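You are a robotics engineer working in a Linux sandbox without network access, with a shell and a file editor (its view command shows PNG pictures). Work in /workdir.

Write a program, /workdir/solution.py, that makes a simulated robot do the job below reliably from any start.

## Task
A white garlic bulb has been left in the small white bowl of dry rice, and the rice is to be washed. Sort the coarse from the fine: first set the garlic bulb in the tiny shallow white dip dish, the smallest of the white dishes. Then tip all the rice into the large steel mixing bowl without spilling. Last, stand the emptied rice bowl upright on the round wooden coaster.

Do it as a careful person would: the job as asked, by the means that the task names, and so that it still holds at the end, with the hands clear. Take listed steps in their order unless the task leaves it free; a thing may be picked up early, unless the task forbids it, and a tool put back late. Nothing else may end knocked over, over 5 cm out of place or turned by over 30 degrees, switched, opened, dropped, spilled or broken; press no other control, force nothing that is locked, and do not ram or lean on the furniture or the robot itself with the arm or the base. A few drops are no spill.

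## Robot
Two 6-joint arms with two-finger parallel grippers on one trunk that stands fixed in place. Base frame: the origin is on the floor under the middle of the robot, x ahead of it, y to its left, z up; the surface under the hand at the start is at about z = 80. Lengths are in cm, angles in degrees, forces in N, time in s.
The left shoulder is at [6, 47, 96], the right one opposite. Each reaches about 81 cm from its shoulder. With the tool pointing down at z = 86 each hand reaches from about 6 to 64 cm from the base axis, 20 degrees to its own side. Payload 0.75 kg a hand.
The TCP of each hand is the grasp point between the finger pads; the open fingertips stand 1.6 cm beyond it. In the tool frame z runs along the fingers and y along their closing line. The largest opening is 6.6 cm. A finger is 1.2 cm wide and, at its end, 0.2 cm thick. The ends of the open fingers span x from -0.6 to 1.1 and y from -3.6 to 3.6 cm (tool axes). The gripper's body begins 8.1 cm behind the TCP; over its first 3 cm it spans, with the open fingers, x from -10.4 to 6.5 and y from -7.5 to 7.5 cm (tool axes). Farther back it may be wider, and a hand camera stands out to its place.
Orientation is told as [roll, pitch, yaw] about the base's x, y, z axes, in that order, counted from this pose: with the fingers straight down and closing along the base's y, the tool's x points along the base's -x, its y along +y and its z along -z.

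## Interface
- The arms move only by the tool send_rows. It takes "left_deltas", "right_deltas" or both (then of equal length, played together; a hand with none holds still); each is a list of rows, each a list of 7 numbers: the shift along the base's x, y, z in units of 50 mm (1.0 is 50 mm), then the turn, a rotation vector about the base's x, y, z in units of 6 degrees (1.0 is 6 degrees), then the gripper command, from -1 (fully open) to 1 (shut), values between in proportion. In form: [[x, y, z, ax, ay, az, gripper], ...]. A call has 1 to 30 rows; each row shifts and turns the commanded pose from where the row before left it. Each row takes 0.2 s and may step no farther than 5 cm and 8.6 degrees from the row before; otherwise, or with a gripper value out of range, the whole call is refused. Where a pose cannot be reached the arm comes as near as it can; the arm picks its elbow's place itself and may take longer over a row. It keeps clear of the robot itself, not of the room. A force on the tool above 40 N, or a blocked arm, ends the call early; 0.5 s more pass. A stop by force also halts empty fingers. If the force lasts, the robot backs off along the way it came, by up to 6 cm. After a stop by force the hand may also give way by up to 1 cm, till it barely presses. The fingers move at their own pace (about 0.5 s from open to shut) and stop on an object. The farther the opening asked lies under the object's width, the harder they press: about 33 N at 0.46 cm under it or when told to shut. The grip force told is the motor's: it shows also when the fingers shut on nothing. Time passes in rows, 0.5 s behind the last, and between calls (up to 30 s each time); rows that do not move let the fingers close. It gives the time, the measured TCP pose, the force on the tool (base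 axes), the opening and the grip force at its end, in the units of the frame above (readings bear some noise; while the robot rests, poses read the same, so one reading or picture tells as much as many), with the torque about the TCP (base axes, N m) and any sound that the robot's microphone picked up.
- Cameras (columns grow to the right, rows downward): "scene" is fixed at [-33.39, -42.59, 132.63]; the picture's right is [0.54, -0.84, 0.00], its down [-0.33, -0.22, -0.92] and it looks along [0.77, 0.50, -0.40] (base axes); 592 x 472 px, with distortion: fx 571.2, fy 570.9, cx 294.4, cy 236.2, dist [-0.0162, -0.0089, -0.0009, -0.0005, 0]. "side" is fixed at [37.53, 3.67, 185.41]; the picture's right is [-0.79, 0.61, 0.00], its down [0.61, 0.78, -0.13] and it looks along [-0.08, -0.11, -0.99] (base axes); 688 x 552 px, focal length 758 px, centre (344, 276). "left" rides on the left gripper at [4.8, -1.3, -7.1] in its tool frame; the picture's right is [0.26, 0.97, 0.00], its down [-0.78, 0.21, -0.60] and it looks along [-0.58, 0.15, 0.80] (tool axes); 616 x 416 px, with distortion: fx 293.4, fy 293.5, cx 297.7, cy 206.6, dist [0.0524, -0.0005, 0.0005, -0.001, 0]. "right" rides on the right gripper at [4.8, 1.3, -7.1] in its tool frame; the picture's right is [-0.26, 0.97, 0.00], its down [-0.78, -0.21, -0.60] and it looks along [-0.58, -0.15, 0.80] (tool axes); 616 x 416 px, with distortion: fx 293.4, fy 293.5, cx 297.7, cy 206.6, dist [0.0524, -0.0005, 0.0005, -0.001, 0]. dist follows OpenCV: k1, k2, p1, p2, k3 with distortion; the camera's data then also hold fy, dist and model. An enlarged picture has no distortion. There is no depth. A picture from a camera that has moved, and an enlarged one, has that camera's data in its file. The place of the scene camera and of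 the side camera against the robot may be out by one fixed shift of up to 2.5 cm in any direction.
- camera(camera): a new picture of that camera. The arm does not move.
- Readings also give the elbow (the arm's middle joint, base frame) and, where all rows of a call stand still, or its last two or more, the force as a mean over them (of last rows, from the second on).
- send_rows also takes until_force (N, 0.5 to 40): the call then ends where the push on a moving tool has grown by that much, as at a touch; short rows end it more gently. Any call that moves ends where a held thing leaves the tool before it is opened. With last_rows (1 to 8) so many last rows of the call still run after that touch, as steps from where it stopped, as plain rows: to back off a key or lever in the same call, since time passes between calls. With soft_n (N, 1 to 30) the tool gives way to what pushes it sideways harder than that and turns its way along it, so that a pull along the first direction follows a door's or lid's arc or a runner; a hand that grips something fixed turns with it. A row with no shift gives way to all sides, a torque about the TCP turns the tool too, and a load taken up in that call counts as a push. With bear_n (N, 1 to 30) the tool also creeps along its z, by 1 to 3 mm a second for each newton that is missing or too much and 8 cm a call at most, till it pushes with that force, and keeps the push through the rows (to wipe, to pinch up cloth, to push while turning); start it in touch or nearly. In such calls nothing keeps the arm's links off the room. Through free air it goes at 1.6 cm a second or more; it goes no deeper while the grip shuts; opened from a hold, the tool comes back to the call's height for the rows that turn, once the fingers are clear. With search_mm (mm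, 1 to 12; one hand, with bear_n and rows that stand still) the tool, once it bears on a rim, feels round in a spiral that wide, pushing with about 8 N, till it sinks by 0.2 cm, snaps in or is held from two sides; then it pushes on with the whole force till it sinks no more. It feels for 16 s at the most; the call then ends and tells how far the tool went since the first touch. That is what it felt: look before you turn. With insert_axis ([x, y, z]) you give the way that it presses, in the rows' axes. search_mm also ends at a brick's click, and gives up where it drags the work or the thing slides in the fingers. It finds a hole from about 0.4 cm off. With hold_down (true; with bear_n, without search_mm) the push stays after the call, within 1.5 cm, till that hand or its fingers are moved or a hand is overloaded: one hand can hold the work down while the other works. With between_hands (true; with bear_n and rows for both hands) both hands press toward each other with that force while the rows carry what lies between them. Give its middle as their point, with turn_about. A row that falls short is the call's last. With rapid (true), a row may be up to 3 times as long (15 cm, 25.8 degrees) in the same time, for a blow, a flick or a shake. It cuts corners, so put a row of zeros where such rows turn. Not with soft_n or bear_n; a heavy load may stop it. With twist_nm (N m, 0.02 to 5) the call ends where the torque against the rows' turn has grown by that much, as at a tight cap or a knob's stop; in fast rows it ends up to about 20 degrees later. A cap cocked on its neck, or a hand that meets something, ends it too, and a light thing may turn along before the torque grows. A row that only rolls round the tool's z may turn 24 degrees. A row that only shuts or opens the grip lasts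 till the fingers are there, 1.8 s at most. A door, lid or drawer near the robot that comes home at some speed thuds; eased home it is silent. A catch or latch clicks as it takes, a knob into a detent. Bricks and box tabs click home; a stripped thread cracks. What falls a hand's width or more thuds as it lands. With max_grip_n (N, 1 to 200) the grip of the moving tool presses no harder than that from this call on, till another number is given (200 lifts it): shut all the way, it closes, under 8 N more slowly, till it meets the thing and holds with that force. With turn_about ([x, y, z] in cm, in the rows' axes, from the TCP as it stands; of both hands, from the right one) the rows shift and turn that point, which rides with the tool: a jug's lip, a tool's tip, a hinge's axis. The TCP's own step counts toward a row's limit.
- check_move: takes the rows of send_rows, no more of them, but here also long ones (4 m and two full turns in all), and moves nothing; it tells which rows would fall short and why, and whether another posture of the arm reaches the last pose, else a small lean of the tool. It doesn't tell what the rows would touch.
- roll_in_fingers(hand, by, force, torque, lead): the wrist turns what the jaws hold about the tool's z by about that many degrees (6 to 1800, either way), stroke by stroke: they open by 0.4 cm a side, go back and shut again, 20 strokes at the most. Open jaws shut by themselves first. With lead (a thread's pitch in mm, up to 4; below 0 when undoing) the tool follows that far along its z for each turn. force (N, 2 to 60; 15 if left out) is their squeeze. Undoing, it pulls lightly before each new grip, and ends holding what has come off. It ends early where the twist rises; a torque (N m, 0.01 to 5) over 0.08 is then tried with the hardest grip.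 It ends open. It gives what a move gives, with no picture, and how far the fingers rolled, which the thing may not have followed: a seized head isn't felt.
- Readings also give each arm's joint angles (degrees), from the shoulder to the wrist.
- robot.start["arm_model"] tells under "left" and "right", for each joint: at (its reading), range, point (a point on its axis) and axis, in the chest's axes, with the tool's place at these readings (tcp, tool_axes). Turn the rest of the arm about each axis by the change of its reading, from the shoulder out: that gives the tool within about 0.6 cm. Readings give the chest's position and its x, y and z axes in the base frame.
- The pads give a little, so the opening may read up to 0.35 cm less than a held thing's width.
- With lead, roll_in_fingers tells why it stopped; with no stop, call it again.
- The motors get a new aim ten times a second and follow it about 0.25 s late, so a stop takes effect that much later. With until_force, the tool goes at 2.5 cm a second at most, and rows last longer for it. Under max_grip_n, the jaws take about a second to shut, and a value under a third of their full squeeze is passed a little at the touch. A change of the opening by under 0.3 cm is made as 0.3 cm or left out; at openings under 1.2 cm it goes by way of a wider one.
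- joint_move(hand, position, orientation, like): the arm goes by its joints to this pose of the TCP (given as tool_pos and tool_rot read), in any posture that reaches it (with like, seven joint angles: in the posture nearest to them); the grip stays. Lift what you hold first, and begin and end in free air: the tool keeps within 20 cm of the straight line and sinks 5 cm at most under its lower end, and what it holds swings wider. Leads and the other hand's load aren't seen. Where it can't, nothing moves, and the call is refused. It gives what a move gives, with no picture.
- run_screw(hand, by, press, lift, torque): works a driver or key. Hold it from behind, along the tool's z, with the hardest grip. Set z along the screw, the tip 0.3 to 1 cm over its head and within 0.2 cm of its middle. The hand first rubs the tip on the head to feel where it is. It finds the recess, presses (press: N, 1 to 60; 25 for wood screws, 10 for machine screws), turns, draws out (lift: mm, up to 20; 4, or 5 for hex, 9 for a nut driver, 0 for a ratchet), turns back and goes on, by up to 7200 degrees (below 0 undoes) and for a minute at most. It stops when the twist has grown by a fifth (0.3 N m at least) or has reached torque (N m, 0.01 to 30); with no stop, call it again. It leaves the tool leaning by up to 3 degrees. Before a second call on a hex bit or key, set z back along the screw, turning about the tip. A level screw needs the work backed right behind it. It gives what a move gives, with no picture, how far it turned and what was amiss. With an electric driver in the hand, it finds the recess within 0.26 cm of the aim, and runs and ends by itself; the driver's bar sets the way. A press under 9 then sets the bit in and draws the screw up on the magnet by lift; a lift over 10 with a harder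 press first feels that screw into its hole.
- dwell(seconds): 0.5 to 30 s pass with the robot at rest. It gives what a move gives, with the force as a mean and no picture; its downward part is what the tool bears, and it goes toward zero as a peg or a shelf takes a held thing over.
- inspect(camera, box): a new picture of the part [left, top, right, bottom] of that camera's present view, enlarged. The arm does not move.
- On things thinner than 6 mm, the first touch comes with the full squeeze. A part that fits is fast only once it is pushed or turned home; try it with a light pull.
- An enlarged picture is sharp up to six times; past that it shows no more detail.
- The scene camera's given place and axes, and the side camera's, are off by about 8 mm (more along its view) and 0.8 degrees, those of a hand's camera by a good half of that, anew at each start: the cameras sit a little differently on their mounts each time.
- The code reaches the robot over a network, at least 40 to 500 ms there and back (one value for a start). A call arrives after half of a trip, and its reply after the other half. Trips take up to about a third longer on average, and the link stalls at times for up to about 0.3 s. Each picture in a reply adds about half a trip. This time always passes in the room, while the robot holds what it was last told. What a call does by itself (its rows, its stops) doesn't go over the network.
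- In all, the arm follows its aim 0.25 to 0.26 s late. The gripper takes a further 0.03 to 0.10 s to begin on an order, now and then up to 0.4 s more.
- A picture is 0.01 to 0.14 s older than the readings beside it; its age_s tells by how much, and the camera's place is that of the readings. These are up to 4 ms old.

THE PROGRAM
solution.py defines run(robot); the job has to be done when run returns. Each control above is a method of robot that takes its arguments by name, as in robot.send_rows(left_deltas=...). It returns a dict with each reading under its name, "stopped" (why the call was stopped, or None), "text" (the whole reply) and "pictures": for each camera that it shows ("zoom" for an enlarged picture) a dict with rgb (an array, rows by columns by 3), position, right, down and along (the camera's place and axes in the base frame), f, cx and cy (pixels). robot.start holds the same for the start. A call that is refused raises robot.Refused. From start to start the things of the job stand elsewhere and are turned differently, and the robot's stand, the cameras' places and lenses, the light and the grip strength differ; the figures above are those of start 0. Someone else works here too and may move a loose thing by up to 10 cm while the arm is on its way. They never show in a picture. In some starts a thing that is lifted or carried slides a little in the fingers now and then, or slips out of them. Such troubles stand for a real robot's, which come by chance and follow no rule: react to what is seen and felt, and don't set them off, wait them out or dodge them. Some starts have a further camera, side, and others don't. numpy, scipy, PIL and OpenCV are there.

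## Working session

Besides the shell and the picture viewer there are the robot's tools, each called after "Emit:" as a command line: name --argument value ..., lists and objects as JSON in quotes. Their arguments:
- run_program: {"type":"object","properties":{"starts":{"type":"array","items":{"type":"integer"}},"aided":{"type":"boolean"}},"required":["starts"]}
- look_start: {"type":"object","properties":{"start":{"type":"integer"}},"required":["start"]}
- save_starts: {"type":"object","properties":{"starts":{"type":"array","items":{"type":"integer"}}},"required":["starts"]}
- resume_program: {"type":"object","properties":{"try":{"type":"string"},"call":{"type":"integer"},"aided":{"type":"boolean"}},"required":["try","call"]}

Start 0 reads:
time_s: 0.0
left_tool_pos: [30.05, 46.96, 117.05]
left_tool_rot: [0.1, 0.4, 0.1]
left_ft_force: [0.2, -0.1, -0.1]
left_ft_torque: [0.0, -0.03, 0.01]
left_width: 6.59
left_finger_force: 0.0
left_joint angles: [0.1, -18.4, 0.0, 87.6, -0.1, 111.3, 0.1]
left_elbow: [2.19, 46.99, 126.3]
right_tool_pos: [29.2, -30.03, 117.28]
right_tool_rot: [-0.4, 0.3, 0.0]
right_ft_force: [-0.6, 0.2, 0.8]
right_ft_torque: [-0.04, 0.04, 0.0]
right_width: 6.59
right_finger_force: 0.0
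right_joint angles: [36.3, -9.6, 0.0, 78.7, -0.1, 111.3, 36.2]
right_elbow: [6.71, -46.5, 126.59]
chest position: [0.01, -0.0, 96.01]
chest axes: [[1.0, 0.0, 0.0], [0.0, 1.0, 0.0], [0.0, 0.0, 1.0]]
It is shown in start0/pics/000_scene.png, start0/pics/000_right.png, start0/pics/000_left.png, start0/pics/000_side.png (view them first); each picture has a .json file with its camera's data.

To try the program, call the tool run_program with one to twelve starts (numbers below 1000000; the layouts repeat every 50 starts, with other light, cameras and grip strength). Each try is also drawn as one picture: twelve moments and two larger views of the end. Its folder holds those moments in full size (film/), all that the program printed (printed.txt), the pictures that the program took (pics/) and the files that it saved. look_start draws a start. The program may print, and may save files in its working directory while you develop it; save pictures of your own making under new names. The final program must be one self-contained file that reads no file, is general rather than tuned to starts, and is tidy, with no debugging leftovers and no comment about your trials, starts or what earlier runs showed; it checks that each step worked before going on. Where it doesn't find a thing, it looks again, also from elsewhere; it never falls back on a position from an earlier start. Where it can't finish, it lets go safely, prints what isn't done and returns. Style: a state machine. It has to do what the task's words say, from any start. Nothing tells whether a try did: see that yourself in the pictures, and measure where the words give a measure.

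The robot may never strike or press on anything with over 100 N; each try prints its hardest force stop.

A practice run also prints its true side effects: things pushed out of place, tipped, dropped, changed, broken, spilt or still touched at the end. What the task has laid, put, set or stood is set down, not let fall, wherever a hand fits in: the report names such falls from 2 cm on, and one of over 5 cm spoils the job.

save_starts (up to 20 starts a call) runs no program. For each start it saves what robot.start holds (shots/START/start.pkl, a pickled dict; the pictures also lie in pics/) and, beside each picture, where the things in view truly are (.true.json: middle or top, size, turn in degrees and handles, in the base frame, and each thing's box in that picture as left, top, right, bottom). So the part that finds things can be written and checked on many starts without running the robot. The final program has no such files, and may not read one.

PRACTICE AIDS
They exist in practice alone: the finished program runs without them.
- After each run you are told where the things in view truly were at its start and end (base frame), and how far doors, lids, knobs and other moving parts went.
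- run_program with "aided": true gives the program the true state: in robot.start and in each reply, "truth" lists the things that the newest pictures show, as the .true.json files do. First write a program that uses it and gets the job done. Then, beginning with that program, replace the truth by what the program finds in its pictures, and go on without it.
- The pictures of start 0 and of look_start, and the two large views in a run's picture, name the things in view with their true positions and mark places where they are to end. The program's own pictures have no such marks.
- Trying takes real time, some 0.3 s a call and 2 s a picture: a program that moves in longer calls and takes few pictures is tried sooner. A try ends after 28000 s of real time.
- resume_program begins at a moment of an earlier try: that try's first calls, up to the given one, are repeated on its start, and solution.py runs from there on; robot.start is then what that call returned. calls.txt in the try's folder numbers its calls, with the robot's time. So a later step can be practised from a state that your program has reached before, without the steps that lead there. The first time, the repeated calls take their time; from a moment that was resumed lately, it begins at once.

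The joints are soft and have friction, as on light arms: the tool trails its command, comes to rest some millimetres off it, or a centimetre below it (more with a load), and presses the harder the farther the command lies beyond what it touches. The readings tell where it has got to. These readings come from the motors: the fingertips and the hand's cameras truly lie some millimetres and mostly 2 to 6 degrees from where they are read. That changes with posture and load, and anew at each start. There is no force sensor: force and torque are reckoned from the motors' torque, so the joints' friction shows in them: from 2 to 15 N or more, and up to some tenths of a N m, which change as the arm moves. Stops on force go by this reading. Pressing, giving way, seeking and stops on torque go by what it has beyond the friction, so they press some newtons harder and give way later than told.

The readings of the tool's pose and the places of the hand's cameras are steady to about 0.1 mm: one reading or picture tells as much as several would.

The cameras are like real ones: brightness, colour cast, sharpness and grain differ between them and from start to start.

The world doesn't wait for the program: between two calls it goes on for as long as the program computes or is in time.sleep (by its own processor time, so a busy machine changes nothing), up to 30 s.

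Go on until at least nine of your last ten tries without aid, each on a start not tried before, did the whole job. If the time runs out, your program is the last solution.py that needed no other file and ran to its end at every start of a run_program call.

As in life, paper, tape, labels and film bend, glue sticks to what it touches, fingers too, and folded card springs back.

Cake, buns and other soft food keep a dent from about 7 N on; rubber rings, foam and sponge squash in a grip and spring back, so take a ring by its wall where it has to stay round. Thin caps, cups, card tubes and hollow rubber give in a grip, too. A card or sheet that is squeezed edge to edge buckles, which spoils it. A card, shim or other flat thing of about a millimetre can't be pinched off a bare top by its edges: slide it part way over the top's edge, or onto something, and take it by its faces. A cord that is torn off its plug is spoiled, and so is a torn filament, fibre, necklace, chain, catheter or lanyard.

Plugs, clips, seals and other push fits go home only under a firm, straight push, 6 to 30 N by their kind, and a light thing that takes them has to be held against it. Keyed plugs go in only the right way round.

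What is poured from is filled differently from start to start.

```bash
cd /workdir; ls -laR . | head -50; cat start0/pics/*.json; nproc; free -g; python3 -V
```

```text
.:
total 16
drwxr-xr-x  4 agent agent 4096 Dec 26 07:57 .
drwxr-xr-x 22 root  root  4096 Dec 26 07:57 ..
drwxr-xr-x  2 agent agent 4096 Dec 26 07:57 pics
drwxr-xr-x  3 agent agent 4096 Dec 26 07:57 start0

./pics:
total 8
drwxr-xr-x 2 agent agent 4096 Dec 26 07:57 .
drwxr-xr-x 4 agent agent 4096 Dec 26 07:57 ..

./start0:
total 12
drwxr-xr-x 3 agent agent 4096 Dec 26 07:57 .
drwxr-xr-x 4 agent agent 4096 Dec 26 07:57 ..
drwxr-xr-x 2 agent agent 4096 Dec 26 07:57 pics

./start0/pics:
total 1940
drwxr-xr-x 2 agent agent   4096 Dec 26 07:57 .
drwxr-xr-x 3 agent agent   4096 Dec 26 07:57 ..
-rw-r--r-- 1 agent agent    273 Jan  1  1970 000_left.json
-rw-r--r-- 1 agent agent 431557 Jan  1  1970 000_left.png
-rw-r--r-- 1 agent agent    277 Jan  1  1970 000_right.json
-rw-r--r-- 1 agent agent 381016 Jan  1  1970 000_right.png
-rw-r--r-- 1 agent agent    279 Jan  1  1970 000_scene.json
-rw-r--r-- 1 agent agent 449828 Jan  1  1970 000_scene.png
-rw-r--r-- 1 agent agent    194 Jan  1  1970 000_side.json
-rw-r--r-- 1 agent agent 690654 Jan  1  1970 000_side.png
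{"position": [25.33, 45.63, 124.12], "right": [-0.2576, 0.9663, 0.0039], "down": [0.7784, 0.2051, 0.5932], "along": [0.5724, 0.1559, -0.8051], "f": 293.4, "cx": 297.7, "cy": 206.6, "fy": 293.5, "dist": [0.0524, -0.0005, 0.0005, -0.001, 0], "model": "radial", "age_s": 0.05}{"position": [24.38, -28.72, 124.34], "right": [0.2563, 0.9666, -0.0062], "down": [0.7776, -0.2024, 0.5953], "along": [0.5742, -0.1574, -0.8034], "f": 293.4, "cx": 297.7, "cy": 206.6, "fy": 293.5, "dist": [0.0524, -0.0005, 0.0005, -0.001, 0], "model": "radial", "age_s": 0.017}{"position": [-33.39, -42.59, 132.63], "right": [0.5432, -0.8396, 0.0], "down": [-0.3337, -0.2159, -0.9176], "along": [0.7705, 0.4984, -0.3974], "f": 571.2, "cx": 294.4, "cy": 236.2, "fy": 570.9, "dist": [-0.0162, -0.0089, -0.0009, -0.0005, 0], "model": "radial", "age_s": 0.119}{"position": [37.53, 3.67, 185.41], "right": [-0.7895, 0.6138, 0.0], "down": [0.6082, 0.7824, -0.1339], "along": [-0.0822, -0.1057, -0.991], "f": 758.3, "cx": 344.0, "cy": 276.0, "age_s": 0.094}2
               total        used        free      shared  buff/cache   available
Mem:               3           0           3           0           0           3
Swap:              0           0           0
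Python 3.13.15
```

View /workdir/start0/pics/000_scene.png

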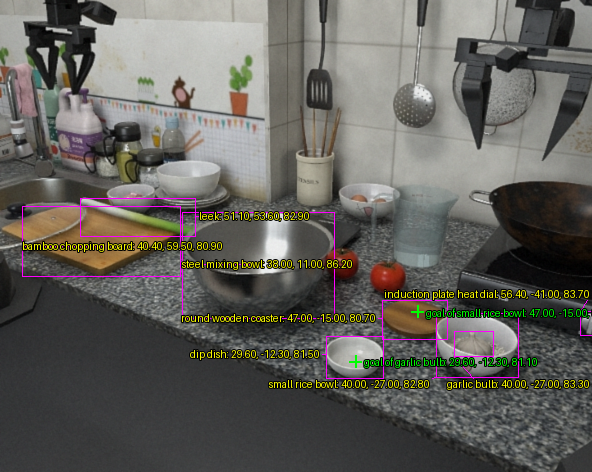

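View /workdir/start0/pics/000_side.png

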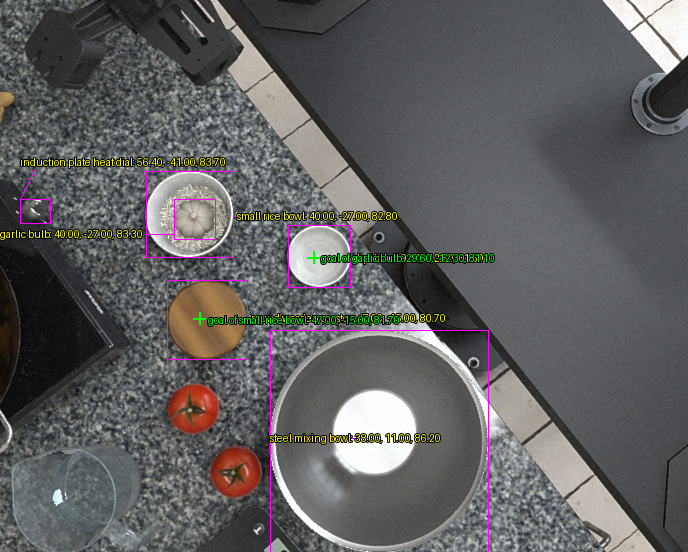

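View /workdir/start0/pics/000_left.png

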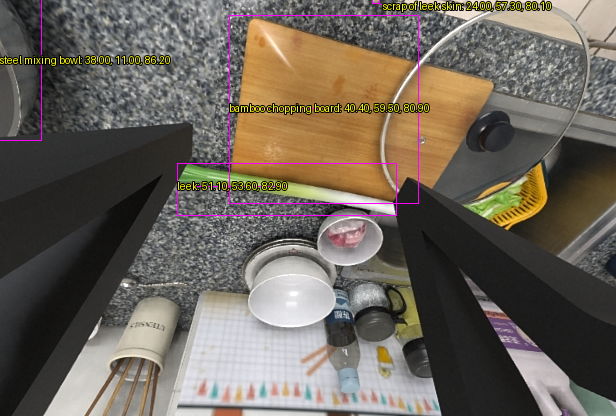

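View /workdir/start0/pics/000_right.png

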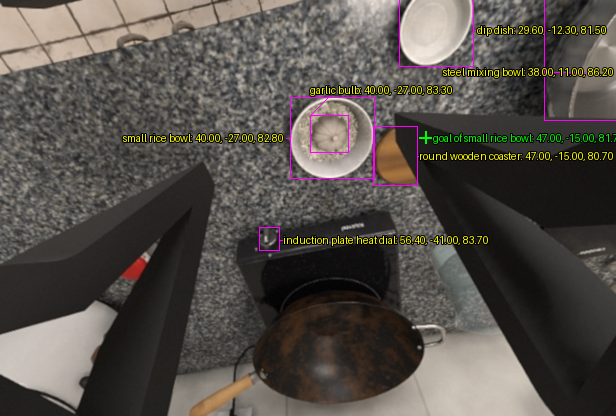

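Emit:
save_starts --starts '[0,1,2,3,4,5,6,7,8,9,10,11,12,13,14,15,16,17,18,19]'

```text
shots/0: start.pkl, pics/000_scene.true.json, pics/000_right.true.json, pics/000_left.true.json, pics/000_side.true.json
shots/1: start.pkl, pics/000_scene.true.json, pics/000_right.true.json, pics/000_left.true.json, pics/000_side.true.json
shots/2: start.pkl, pics/000_scene.true.json, pics/000_right.true.json, pics/000_left.true.json, pics/000_side.true.json
shots/3: start.pkl, pics/000_scene.true.json, pics/000_right.true.json, pics/000_left.true.json, pics/000_side.true.json
shots/4: start.pkl, pics/000_scene.true.json, pics/000_right.true.json, pics/000_left.true.json, pics/000_side.true.json
shots/5: start.pkl, pics/000_scene.true.json, pics/000_right.true.json, pics/000_left.true.json, pics/000_side.true.json
shots/6: start.pkl, pics/000_scene.true.json, pics/000_right.true.json, pics/000_left.true.json, pics/000_side.true.json
shots/7: start.pkl, pics/000_scene.true.json, pics/000_right.true.json, pics/000_left.true.json, pics/000_side.true.json
shots/8: start.pkl, pics/000_scene.true.json, pics/000_right.true.json, pics/000_left.true.json, pics/000_side.true.json
shots/9: start.pkl, pics/000_scene.true.json, pics/000_right.true.json, pics/000_left.true.json, pics/000_side.true.json
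shots/10: start.pkl, pics/000_scene.true.json, pics/000_right.true.json, pics/000_left.true.json, pics/000_side.true.json
shots/11: start.pkl, pics/000_scene.true.json, pics/000_right.true.json, pics/000_left.true.json, pics/000_side.true.json
shots/12: start.pkl, pics/000_scene.true.json, pics/000_right.true.json, pics/000_left.true.json, pics/000_side.true.json
shots/13: start.pkl, pics/000_scene.true.json, pics/000_right.true.json, pics/000_left.true.json, pics/000_side.true.json
shots/14: start.pkl, pics/000_scene.true.json, pics/000_right.true.json, pics/000_left.true.json, pics/000_side.true.json
shots/15: start.pkl, pics/000_scene.true.json, pics/000_right.true.json, pics/000_left.true.json, pics/000_side.true.json
shots/16: start.pkl, pics/000_scene.true.json, pics/000_right.true.json, pics/000_left.true.json, pics/000_side.true.json
shots/17: start.pkl, pics/000_scene.true.json, pics/000_right.true.json, pics/000_left.true.json, pics/000_side.true.json
shots/18: start.pkl, pics/000_scene.true.json, pics/000_right.true.json, pics/000_left.true.json, pics/000_side.true.json
shots/19: start.pkl, pics/000_scene.true.json, pics/000_right.true.json, pics/000_left.true.json, pics/000_side.true.json
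```

```bash
cd /workdir; ls -R shots/0; cat shots/0/pics/*.true.json; python3 -c "
import pickle
s=pickle.load(open('shots/0/start.pkl','rb'))
for k,v in s.items():
    if k=='pictures':
        for c,p in v.items(): print(c,{a:(b.shape if hasattr(b,'shape') and b.ndim>1 else b) for a,b in p.items()})
    else: print(k,repr(v))
"
```

```text
shots/0:
pics
start.pkl

shots/0/pics:
000_left.json
000_left.png
000_left.true.json
000_right.json
000_right.png
000_right.true.json
000_scene.json
000_scene.png
000_scene.true.json
000_side.json
000_side.png
000_side.true.json
{"time_s": 0.0, "things": [{"name": "garlic bulb", "centre": [40.0, -27.0, 83.3], "size": [5.6, 5.6, 5.1], "yaw": -90.0, "tilt": 0, "foot_top_z": [80.7, 85.8]}, {"name": "dip dish", "centre": [29.6, -12.3, 81.5], "size": [8.5, 8.3, 3.0], "yaw": -157.0, "tilt": 0, "foot_top_z": [80.0, 83.0]}, {"name": "small rice bowl", "centre": [40.0, -27.0, 82.8], "size": [11.6, 11.6, 5.7], "yaw": -90.0, "tilt": 0, "foot_top_z": [80.0, 85.7]}, {"name": "steel mixing bowl", "centre": [38.0, 11.0, 86.2], "size": [26.0, 25.6, 12.5], "yaw": -90.0, "tilt": 0, "foot_top_z": [80.0, 92.5], "box": [-34, -17, 41, 140]}, {"name": "round wooden coaster", "centre": [47.0, -15.0, 80.7], "size": [10.8, 10.8, 1.4], "yaw": -90.0, "tilt": 0, "foot_top_z": [80.0, 81.4]}, {"name": "scrap of leek skin", "centre": [24.0, 57.3, 80.1], "size": [0.8, 0.5, 0.3], "yaw": -85.0, "tilt": 0, "foot_top_z": [80.0, 80.3], "box": [372, -3, 379, 3]}, {"name": "bamboo chopping board", "centre": [40.4, 59.5, 80.9], "size": [33.3, 22.9, 1.8], "yaw": -90.0, "tilt": 0, "foot_top_z": [80.0, 81.8], "box": [229, 15, 418, 203]}, {"name": "leek", "centre": [51.1, 53.6, 82.9], "size": [43.6, 4.4, 2.3], "yaw": -90.0, "tilt": 0, "foot_top_z": [81.8, 84.1], "box": [177,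 163, 396, 215]}, {"name": "induction plate heat dial", "centre": [56.4, -41.0, 83.7], "handles": [[56.5, -41.0, 83.7]], "moves": "turns", "axis": [-0.98, 0.0, 0.22], "pivot": [57.4, -41.0, 83.4], "now": 210.0, "shut_open": [210.0, 0.0]}]}{"time_s": 0.0, "things": [{"name": "garlic bulb", "centre": [40.0, -27.0, 83.3], "size": [5.6, 5.6, 5.1], "yaw": -90.0, "tilt": 0, "foot_top_z": [80.7, 85.8], "box": [310, 115, 348, 152]}, {"name": "dip dish", "centre": [29.6, -12.3, 81.5], "size": [8.5, 8.3, 3.0], "yaw": -157.0, "tilt": 0, "foot_top_z": [80.0, 83.0], "box": [399, -9, 473, 66]}, {"name": "small rice bowl", "centre": [40.0, -27.0, 82.8], "size": [11.6, 11.6, 5.7], "yaw": -90.0, "tilt": 0, "foot_top_z": [80.0, 85.7], "box": [290, 97, 374, 178]}, {"name": "steel mixing bowl", "centre": [38.0, 11.0, 86.2], "size": [26.0, 25.6, 12.5], "yaw": -90.0, "tilt": 0, "foot_top_z": [80.0, 92.5], "box": [544, -16, 627, 120]}, {"name": "round wooden coaster", "centre": [47.0, -15.0, 80.7], "size": [10.8, 10.8, 1.4], "yaw": -90.0, "tilt": 0, "foot_top_z": [80.0, 81.4], "box": [373, 126, 417, 185]}, {"name": "scrap of leek skin", "centre": [24.0, 57.3, 80.1], "size": [0.8, 0.5, 0.3], "yaw": -85.0, "tilt": 0, "foot_top_z": [80.0, 80.3]}, {"name": "bamboo chopping board", "centre": [40.4, 59.5, 80.9], "size": [33.3, 22.9, 1.8], "yaw": -90.0, "tilt": 0, "foot_top_z": [80.0, 81.8]}, {"name": "leek", "centre": [51.1, 53.6, 82.9], "size": [43.6, 4.4, 2.3], "yaw": -90.0, "tilt": 0, "foot_top_z": [81.8, 84.1]}, {"name": "induction plate heat dial", "centre": [56.4, -41.0, 83.7], "handles": [[56.5, -41.0, 83.7]], "moves": "turns", "axis": [-0.98, 0.0, 0.22], "pivot": [57.4, -41.0, 83.4], "now": 210.0, "shut_open": [210.0, 0.0], "box": [259, 227, 279, 250]}]}{"time_s": 0.0, "things": [{"name": "garlic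 bulb", "centre": [40.0, -27.0, 83.3], "size": [5.6, 5.6, 5.1], "yaw": -90.0, "tilt": 0, "foot_top_z": [80.7, 85.8], "box": [454, 331, 493, 356]}, {"name": "dip dish", "centre": [29.6, -12.3, 81.5], "size": [8.5, 8.3, 3.0], "yaw": -157.0, "tilt": 0, "foot_top_z": [80.0, 83.0], "box": [326, 336, 383, 378]}, {"name": "small rice bowl", "centre": [40.0, -27.0, 82.8], "size": [11.6, 11.6, 5.7], "yaw": -90.0, "tilt": 0, "foot_top_z": [80.0, 85.7], "box": [436, 313, 518, 377]}, {"name": "steel mixing bowl", "centre": [38.0, 11.0, 86.2], "size": [26.0, 25.6, 12.5], "yaw": -90.0, "tilt": 0, "foot_top_z": [80.0, 92.5], "box": [182, 212, 334, 318]}, {"name": "round wooden coaster", "centre": [47.0, -15.0, 80.7], "size": [10.8, 10.8, 1.4], "yaw": -90.0, "tilt": 0, "foot_top_z": [80.0, 81.4], "box": [382, 300, 447, 339]}, {"name": "scrap of leek skin", "centre": [24.0, 57.3, 80.1], "size": [0.8, 0.5, 0.3], "yaw": -85.0, "tilt": 0, "foot_top_z": [80.0, 80.3]}, {"name": "bamboo chopping board", "centre": [40.4, 59.5, 80.9], "size": [33.3, 22.9, 1.8], "yaw": -90.0, "tilt": 0, "foot_top_z": [80.0, 81.8], "box": [22, 206, 180, 276]}, {"name": "leek", "centre": [51.1, 53.6, 82.9], "size": [43.6, 4.4, 2.3], "yaw": -90.0, "tilt": 0, "foot_top_z": [81.8, 84.1], "box": [80, 198, 195, 236]}, {"name": "induction plate heat dial", "centre": [56.4, -41.0, 83.7], "handles": [[56.5, -41.0, 83.7]], "moves": "turns", "axis": [-0.98, 0.0, 0.22], "pivot": [57.4, -41.0, 83.4], "now": 210.0, "shut_open": [210.0, 0.0], "box": [580, 311, 595, 335]}]}{"time_s": 0.0, "things": [{"name": "garlic bulb", "centre": [40.0, -27.0, 83.3], "size": [5.6, 5.6, 5.1], "yaw": -90.0, "tilt": 0, "foot_top_z": [80.7, 85.8], "box": [174, 199, 215, 239]}, {"name": "dip dish", "centre": [29.6, -12.3, 81.5], "size": [8.5, 8.3,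 3.0], "yaw": -157.0, "tilt": 0, "foot_top_z": [80.0, 83.0], "box": [288, 225, 350, 287]}, {"name": "small rice bowl", "centre": [40.0, -27.0, 82.8], "size": [11.6, 11.6, 5.7], "yaw": -90.0, "tilt": 0, "foot_top_z": [80.0, 85.7], "box": [146, 171, 233, 257]}, {"name": "steel mixing bowl", "centre": [38.0, 11.0, 86.2], "size": [26.0, 25.6, 12.5], "yaw": -90.0, "tilt": 0, "foot_top_z": [80.0, 92.5], "box": [270, 330, 488, 552]}, {"name": "round wooden coaster", "centre": [47.0, -15.0, 80.7], "size": [10.8, 10.8, 1.4], "yaw": -90.0, "tilt": 0, "foot_top_z": [80.0, 81.4], "box": [167, 280, 247, 359]}, {"name": "scrap of leek skin", "centre": [24.0, 57.3, 80.1], "size": [0.8, 0.5, 0.3], "yaw": -85.0, "tilt": 0, "foot_top_z": [80.0, 80.3]}, {"name": "bamboo chopping board", "centre": [40.4, 59.5, 80.9], "size": [33.3, 22.9, 1.8], "yaw": -90.0, "tilt": 0, "foot_top_z": [80.0, 81.8]}, {"name": "leek", "centre": [51.1, 53.6, 82.9], "size": [43.6, 4.4, 2.3], "yaw": -90.0, "tilt": 0, "foot_top_z": [81.8, 84.1]}, {"name": "induction plate heat dial", "centre": [56.4, -41.0, 83.7], "handles": [[56.5, -41.0, 83.7]], "moves": "turns", "axis": [-0.98, 0.0, 0.22], "pivot": [57.4, -41.0, 83.4], "now": 210.0, "shut_open": [210.0, 0.0], "box": [20, 199, 50, 223]}]}stopped None
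text 'time_s: 0.0\nleft_tool_pos: [30.05, 46.96, 117.05]\nleft_tool_rot: [0.1, 0.4, 0.1]\nleft_ft_force: [0.2, -0.1, -0.1]\nleft_ft_torque: [0.0, -0.03, 0.01]\nleft_width: 6.59\nleft_finger_force: 0.0\nleft_joint angles: [0.1, -18.4, 0.0, 87.6, -0.1, 111.3, 0.1]\nleft_elbow: [2.19, 46.99, 126.3]\nright_tool_pos: [29.2, -30.03, 117.28]\nright_tool_rot: [-0.4, 0.3, 0.0]\nright_ft_force: [-0.6, 0.2, 0.8]\nright_ft_torque: [-0.04, 0.04, 0.0]\nright_width: 6.59\nright_finger_force: 0.0\nright_joint angles: [36.3, -9.6, 0.0, 78.7, -0.1, 111.3, 36.2]\nright_elbow: [6.71, -46.5, 126.59]\nchest position: [0.01, -0.0, 96.01]\nchest axes: [[1.0, 0.0, 0.0], [0.0, 1.0, 0.0], [0.0, 0.0, 1.0]]'
time_s 0.0
left_tool_pos [30.05, 46.96, 117.05]
left_tool_rot [0.1, 0.4, 0.1]
left_ft_force [0.2, -0.1, -0.1]
left_ft_torque [0.0, -0.03, 0.01]
left_width 6.59
left_finger_force 0.0
left_joint angles [0.1, -18.4, 0.0, 87.6, -0.1, 111.3, 0.1]
left_elbow [2.19, 46.99, 126.3]
right_tool_pos [29.2, -30.03, 117.28]
right_tool_rot [-0.4, 0.3, 0.0]
right_ft_force [-0.6, 0.2, 0.8]
right_ft_torque [-0.04, 0.04, 0.0]
right_width 6.59
right_finger_force 0.0
right_joint angles [36.3, -9.6, 0.0, 78.7, -0.1, 111.3, 36.2]
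right_elbow [6.71, -46.5, 126.59]
chest position [0.01, -0.0, 96.01]
chest axes [[1.0, 0.0, 0.0], [0.0, 1.0, 0.0], [0.0, 0.0, 1.0]]
scene {'position': array([-33.39, -42.59, 132.63]), 'right': array([ 0.5432, -0.8396,  0.    ]), 'down': array([-0.3337, -0.2159, -0.9176]), 'along': array([ 0.7705,  0.4984, -0.3974]), 'f': 571.2, 'cx': 294.4, 'cy': 236.2, 'fy': 570.9, 'dist': array([-0.0162, -0.0089, -0.0009, -0.0005,  0.    ]), 'model': 'radial', 'age_s': 0.119, 'rgb': (472, 592, 3)}
right {'position': array([ 24.38, -28.72, 124.34]), 'right': array([ 0.2563,  0.9666, -0.0062]), 'down': array([ 0.7776, -0.2024,  0.5953]), 'along': array([ 0.5742, -0.1574, -0.8034]), 'f': 293.4, 'cx': 297.7, 'cy': 206.6, 'fy': 293.5, 'dist': array([ 0.0524, -0.0005,  0.0005, -0.001 ,  0.    ]), 'model': 'radial', 'age_s': 0.017, 'rgb': (416, 616, 3)}
left {'position': array([ 25.33,  45.63, 124.12]), 'right': array([-0.2576,  0.9663,  0.0039]), 'down': array([0.7784, 0.2051, 0.5932]), 'along': array([ 0.5724,  0.1559, -0.8051]), 'f': 293.4, 'cx': 297.7, 'cy': 206.6, 'fy': 293.5, 'dist': array([ 0.0524, -0.0005,  0.0005, -0.001 ,  0.    ]), 'model': 'radial', 'age_s': 0.05, 'rgb': (416, 616, 3)}
side {'position': array([ 37.53,   3.67, 185.41]), 'right': array([-0.7895,  0.6138,  0.    ]), 'down': array([ 0.6082,  0.7824, -0.1339]), 'along': array([-0.0822, -0.1057, -0.991 ]), 'f': 758.3, 'cx': 344.0, 'cy': 276.0, 'age_s': 0.094, 'rgb': (552, 688, 3)}
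arm_model {'left': {'at': [0.1, -18.45, 0.0, 87.58, -0.08, 111.3, 0.12], 'range': [[-175.0, 175.0], [-104.0, 70.0], [0.0, 0.0], [2.0, 178.0], [-175.0, 175.0], [-105.0, 126.0], [-175.0, 175.0]], 'point': [[6.0, 47.0, -4.81], [6.0, 47.0, 0.0], [6.0, 47.0, 0.0], [2.16, 47.01, 30.34], [20.84, 46.97, 37.47], [30.19, 46.96, 41.03], [30.11, 46.97, 30.56]], 'axis': [[0.0, 0.0, -1.0], [0.0018, 1.0, 0.0], [0.0, 0.0, 0.0], [0.0018, 1.0, 0.0], [-0.9344, 0.0017, -0.3562], [0.0013, 1.0, 0.0014], [0.0074, -0.0014, 1.0]], 'slides': [False, False, False, False, False, False, False], 'tcp': [30.05, 46.98, 21.06], 'tool_axes': [[-1.0, -0.0015, 0.0066], [-0.0015, 1.0, 0.0014], [-0.0066, 0.0014, -1.0]]}, 'right': {'at': [36.27, -9.58, 0.0, 78.73, -0.13, 111.33, 36.19], 'range': [[-175.0, 175.0], [-104.0, 70.0], [0.0, 0.0], [2.0, 178.0], [-175.0, 175.0], [-105.0, 126.0], [-175.0, 175.0]], 'point': [[6.0, -47.0, -4.8], [6.0, -47.0, 0.0], [6.0, -47.0, 0.0], [6.71, -46.48, 30.57], [21.78, -35.42, 37.69], [29.31, -29.9, 41.25], [29.26, -29.97, 30.78]], 'axis': [[0.0, 0.0, 1.0], [-0.5915, 0.8063, 0.0], [0.0, 0.0, 0.0], [-0.5915, 0.8063, 0.0], [0.7535, 0.5528, 0.3559], [-0.5909, 0.8068, -0.0021], [-0.0055, -0.0066, -1.0]], 'slides': [False, False, False, False, False, False, False], 'tcp': [29.21, -30.03, 21.28], 'tool_axes': [[-1.0, 0.0002, 0.0047], [0.0002, 1.0, -0.0066], [-0.0047, -0.0066, -1.0]]}}
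```

Emit:
save_starts --starts '[20,21,22,23,24,25,26,27,28,29,30,31,32,33,34,35,36,37,38,39]'

```text
shots/20: start.pkl, pics/000_scene.true.json, pics/000_right.true.json, pics/000_left.true.json, pics/000_side.true.json
shots/21: start.pkl, pics/000_scene.true.json, pics/000_right.true.json, pics/000_left.true.json, pics/000_side.true.json
shots/22: start.pkl, pics/000_scene.true.json, pics/000_right.true.json, pics/000_left.true.json, pics/000_side.true.json
shots/23: start.pkl, pics/000_scene.true.json, pics/000_right.true.json, pics/000_left.true.json, pics/000_side.true.json
shots/24: start.pkl, pics/000_scene.true.json, pics/000_right.true.json, pics/000_left.true.json, pics/000_side.true.json
shots/25: start.pkl, pics/000_scene.true.json, pics/000_right.true.json, pics/000_left.true.json, pics/000_side.true.json
shots/26: start.pkl, pics/000_scene.true.json, pics/000_right.true.json, pics/000_left.true.json, pics/000_side.true.json
shots/27: start.pkl, pics/000_scene.true.json, pics/000_right.true.json, pics/000_left.true.json, pics/000_side.true.json
shots/28: start.pkl, pics/000_scene.true.json, pics/000_right.true.json, pics/000_left.true.json, pics/000_side.true.json
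shots/29: start.pkl, pics/000_scene.true.json, pics/000_right.true.json, pics/000_left.true.json, pics/000_side.true.json
shots/30: start.pkl, pics/000_scene.true.json, pics/000_right.true.json, pics/000_left.true.json, pics/000_side.true.json
shots/31: start.pkl, pics/000_scene.true.json, pics/000_right.true.json, pics/000_left.true.json, pics/000_side.true.json
shots/32: start.pkl, pics/000_scene.true.json, pics/000_right.true.json, pics/000_left.true.json, pics/000_side.true.json
shots/33: start.pkl, pics/000_scene.true.json, pics/000_right.true.json, pics/000_left.true.json, pics/000_side.true.json
shots/34: start.pkl, pics/000_scene.true.json, pics/000_right.true.json, pics/000_left.true.json, pics/000_side.true.json
shots/35: start.pkl, pics/000_scene.true.json, pics/000_right.true.json, pics/000_left.true.json, pics/000_side.true.json
shots/36: start.pkl, pics/000_scene.true.json, pics/000_right.true.json, pics/000_left.true.json, pics/000_side.true.json
shots/37: start.pkl, pics/000_scene.true.json, pics/000_right.true.json, pics/000_left.true.json, pics/000_side.true.json
shots/38: start.pkl, pics/000_scene.true.json, pics/000_right.true.json, pics/000_left.true.json, pics/000_side.true.json
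shots/39: start.pkl, pics/000_scene.true.json, pics/000_right.true.json, pics/000_left.true.json, pics/000_side.true.json
```

Emit:
save_starts --starts '[40,41,42,43,44,45,46,47,48,49,50,51,52,53,54,55,56,57,58,59]'

```text
shots/40: start.pkl, pics/000_scene.true.json, pics/000_right.true.json, pics/000_left.true.json, pics/000_side.true.json
shots/41: start.pkl, pics/000_scene.true.json, pics/000_right.true.json, pics/000_left.true.json, pics/000_side.true.json
shots/42: start.pkl, pics/000_scene.true.json, pics/000_right.true.json, pics/000_left.true.json, pics/000_side.true.json
shots/43: start.pkl, pics/000_scene.true.json, pics/000_right.true.json, pics/000_left.true.json, pics/000_side.true.json
shots/44: start.pkl, pics/000_scene.true.json, pics/000_right.true.json, pics/000_left.true.json, pics/000_side.true.json
shots/45: start.pkl, pics/000_scene.true.json, pics/000_right.true.json, pics/000_left.true.json, pics/000_side.true.json
shots/46: start.pkl, pics/000_scene.true.json, pics/000_right.true.json, pics/000_left.true.json, pics/000_side.true.json
shots/47: start.pkl, pics/000_scene.true.json, pics/000_right.true.json, pics/000_left.true.json, pics/000_side.true.json
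shots/48: start.pkl, pics/000_scene.true.json, pics/000_right.true.json, pics/000_left.true.json, pics/000_side.true.json
shots/49: start.pkl, pics/000_scene.true.json, pics/000_right.true.json, pics/000_left.true.json, pics/000_side.true.json
shots/50: start.pkl, pics/000_scene.true.json, pics/000_right.true.json, pics/000_left.true.json, pics/000_side.true.json
shots/51: start.pkl, pics/000_scene.true.json, pics/000_right.true.json, pics/000_left.true.json, pics/000_side.true.json
shots/52: start.pkl, pics/000_scene.true.json, pics/000_right.true.json, pics/000_left.true.json, pics/000_side.true.json
shots/53: start.pkl, pics/000_scene.true.json, pics/000_right.true.json, pics/000_left.true.json, pics/000_side.true.json
shots/54: start.pkl, pics/000_scene.true.json, pics/000_right.true.json, pics/000_left.true.json, pics/000_side.true.json
shots/55: start.pkl, pics/000_scene.true.json, pics/000_right.true.json, pics/000_left.true.json, pics/000_side.true.json
shots/56: start.pkl, pics/000_scene.true.json, pics/000_right.true.json, pics/000_left.true.json, pics/000_side.true.json
shots/57: start.pkl, pics/000_scene.true.json, pics/000_right.true.json, pics/000_left.true.json, pics/000_side.true.json
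shots/58: start.pkl, pics/000_scene.true.json, pics/000_right.true.json, pics/000_left.true.json, pics/000_side.true.json
shots/59: start.pkl, pics/000_scene.true.json, pics/000_right.true.json, pics/000_left.true.json, pics/000_side.true.json
```

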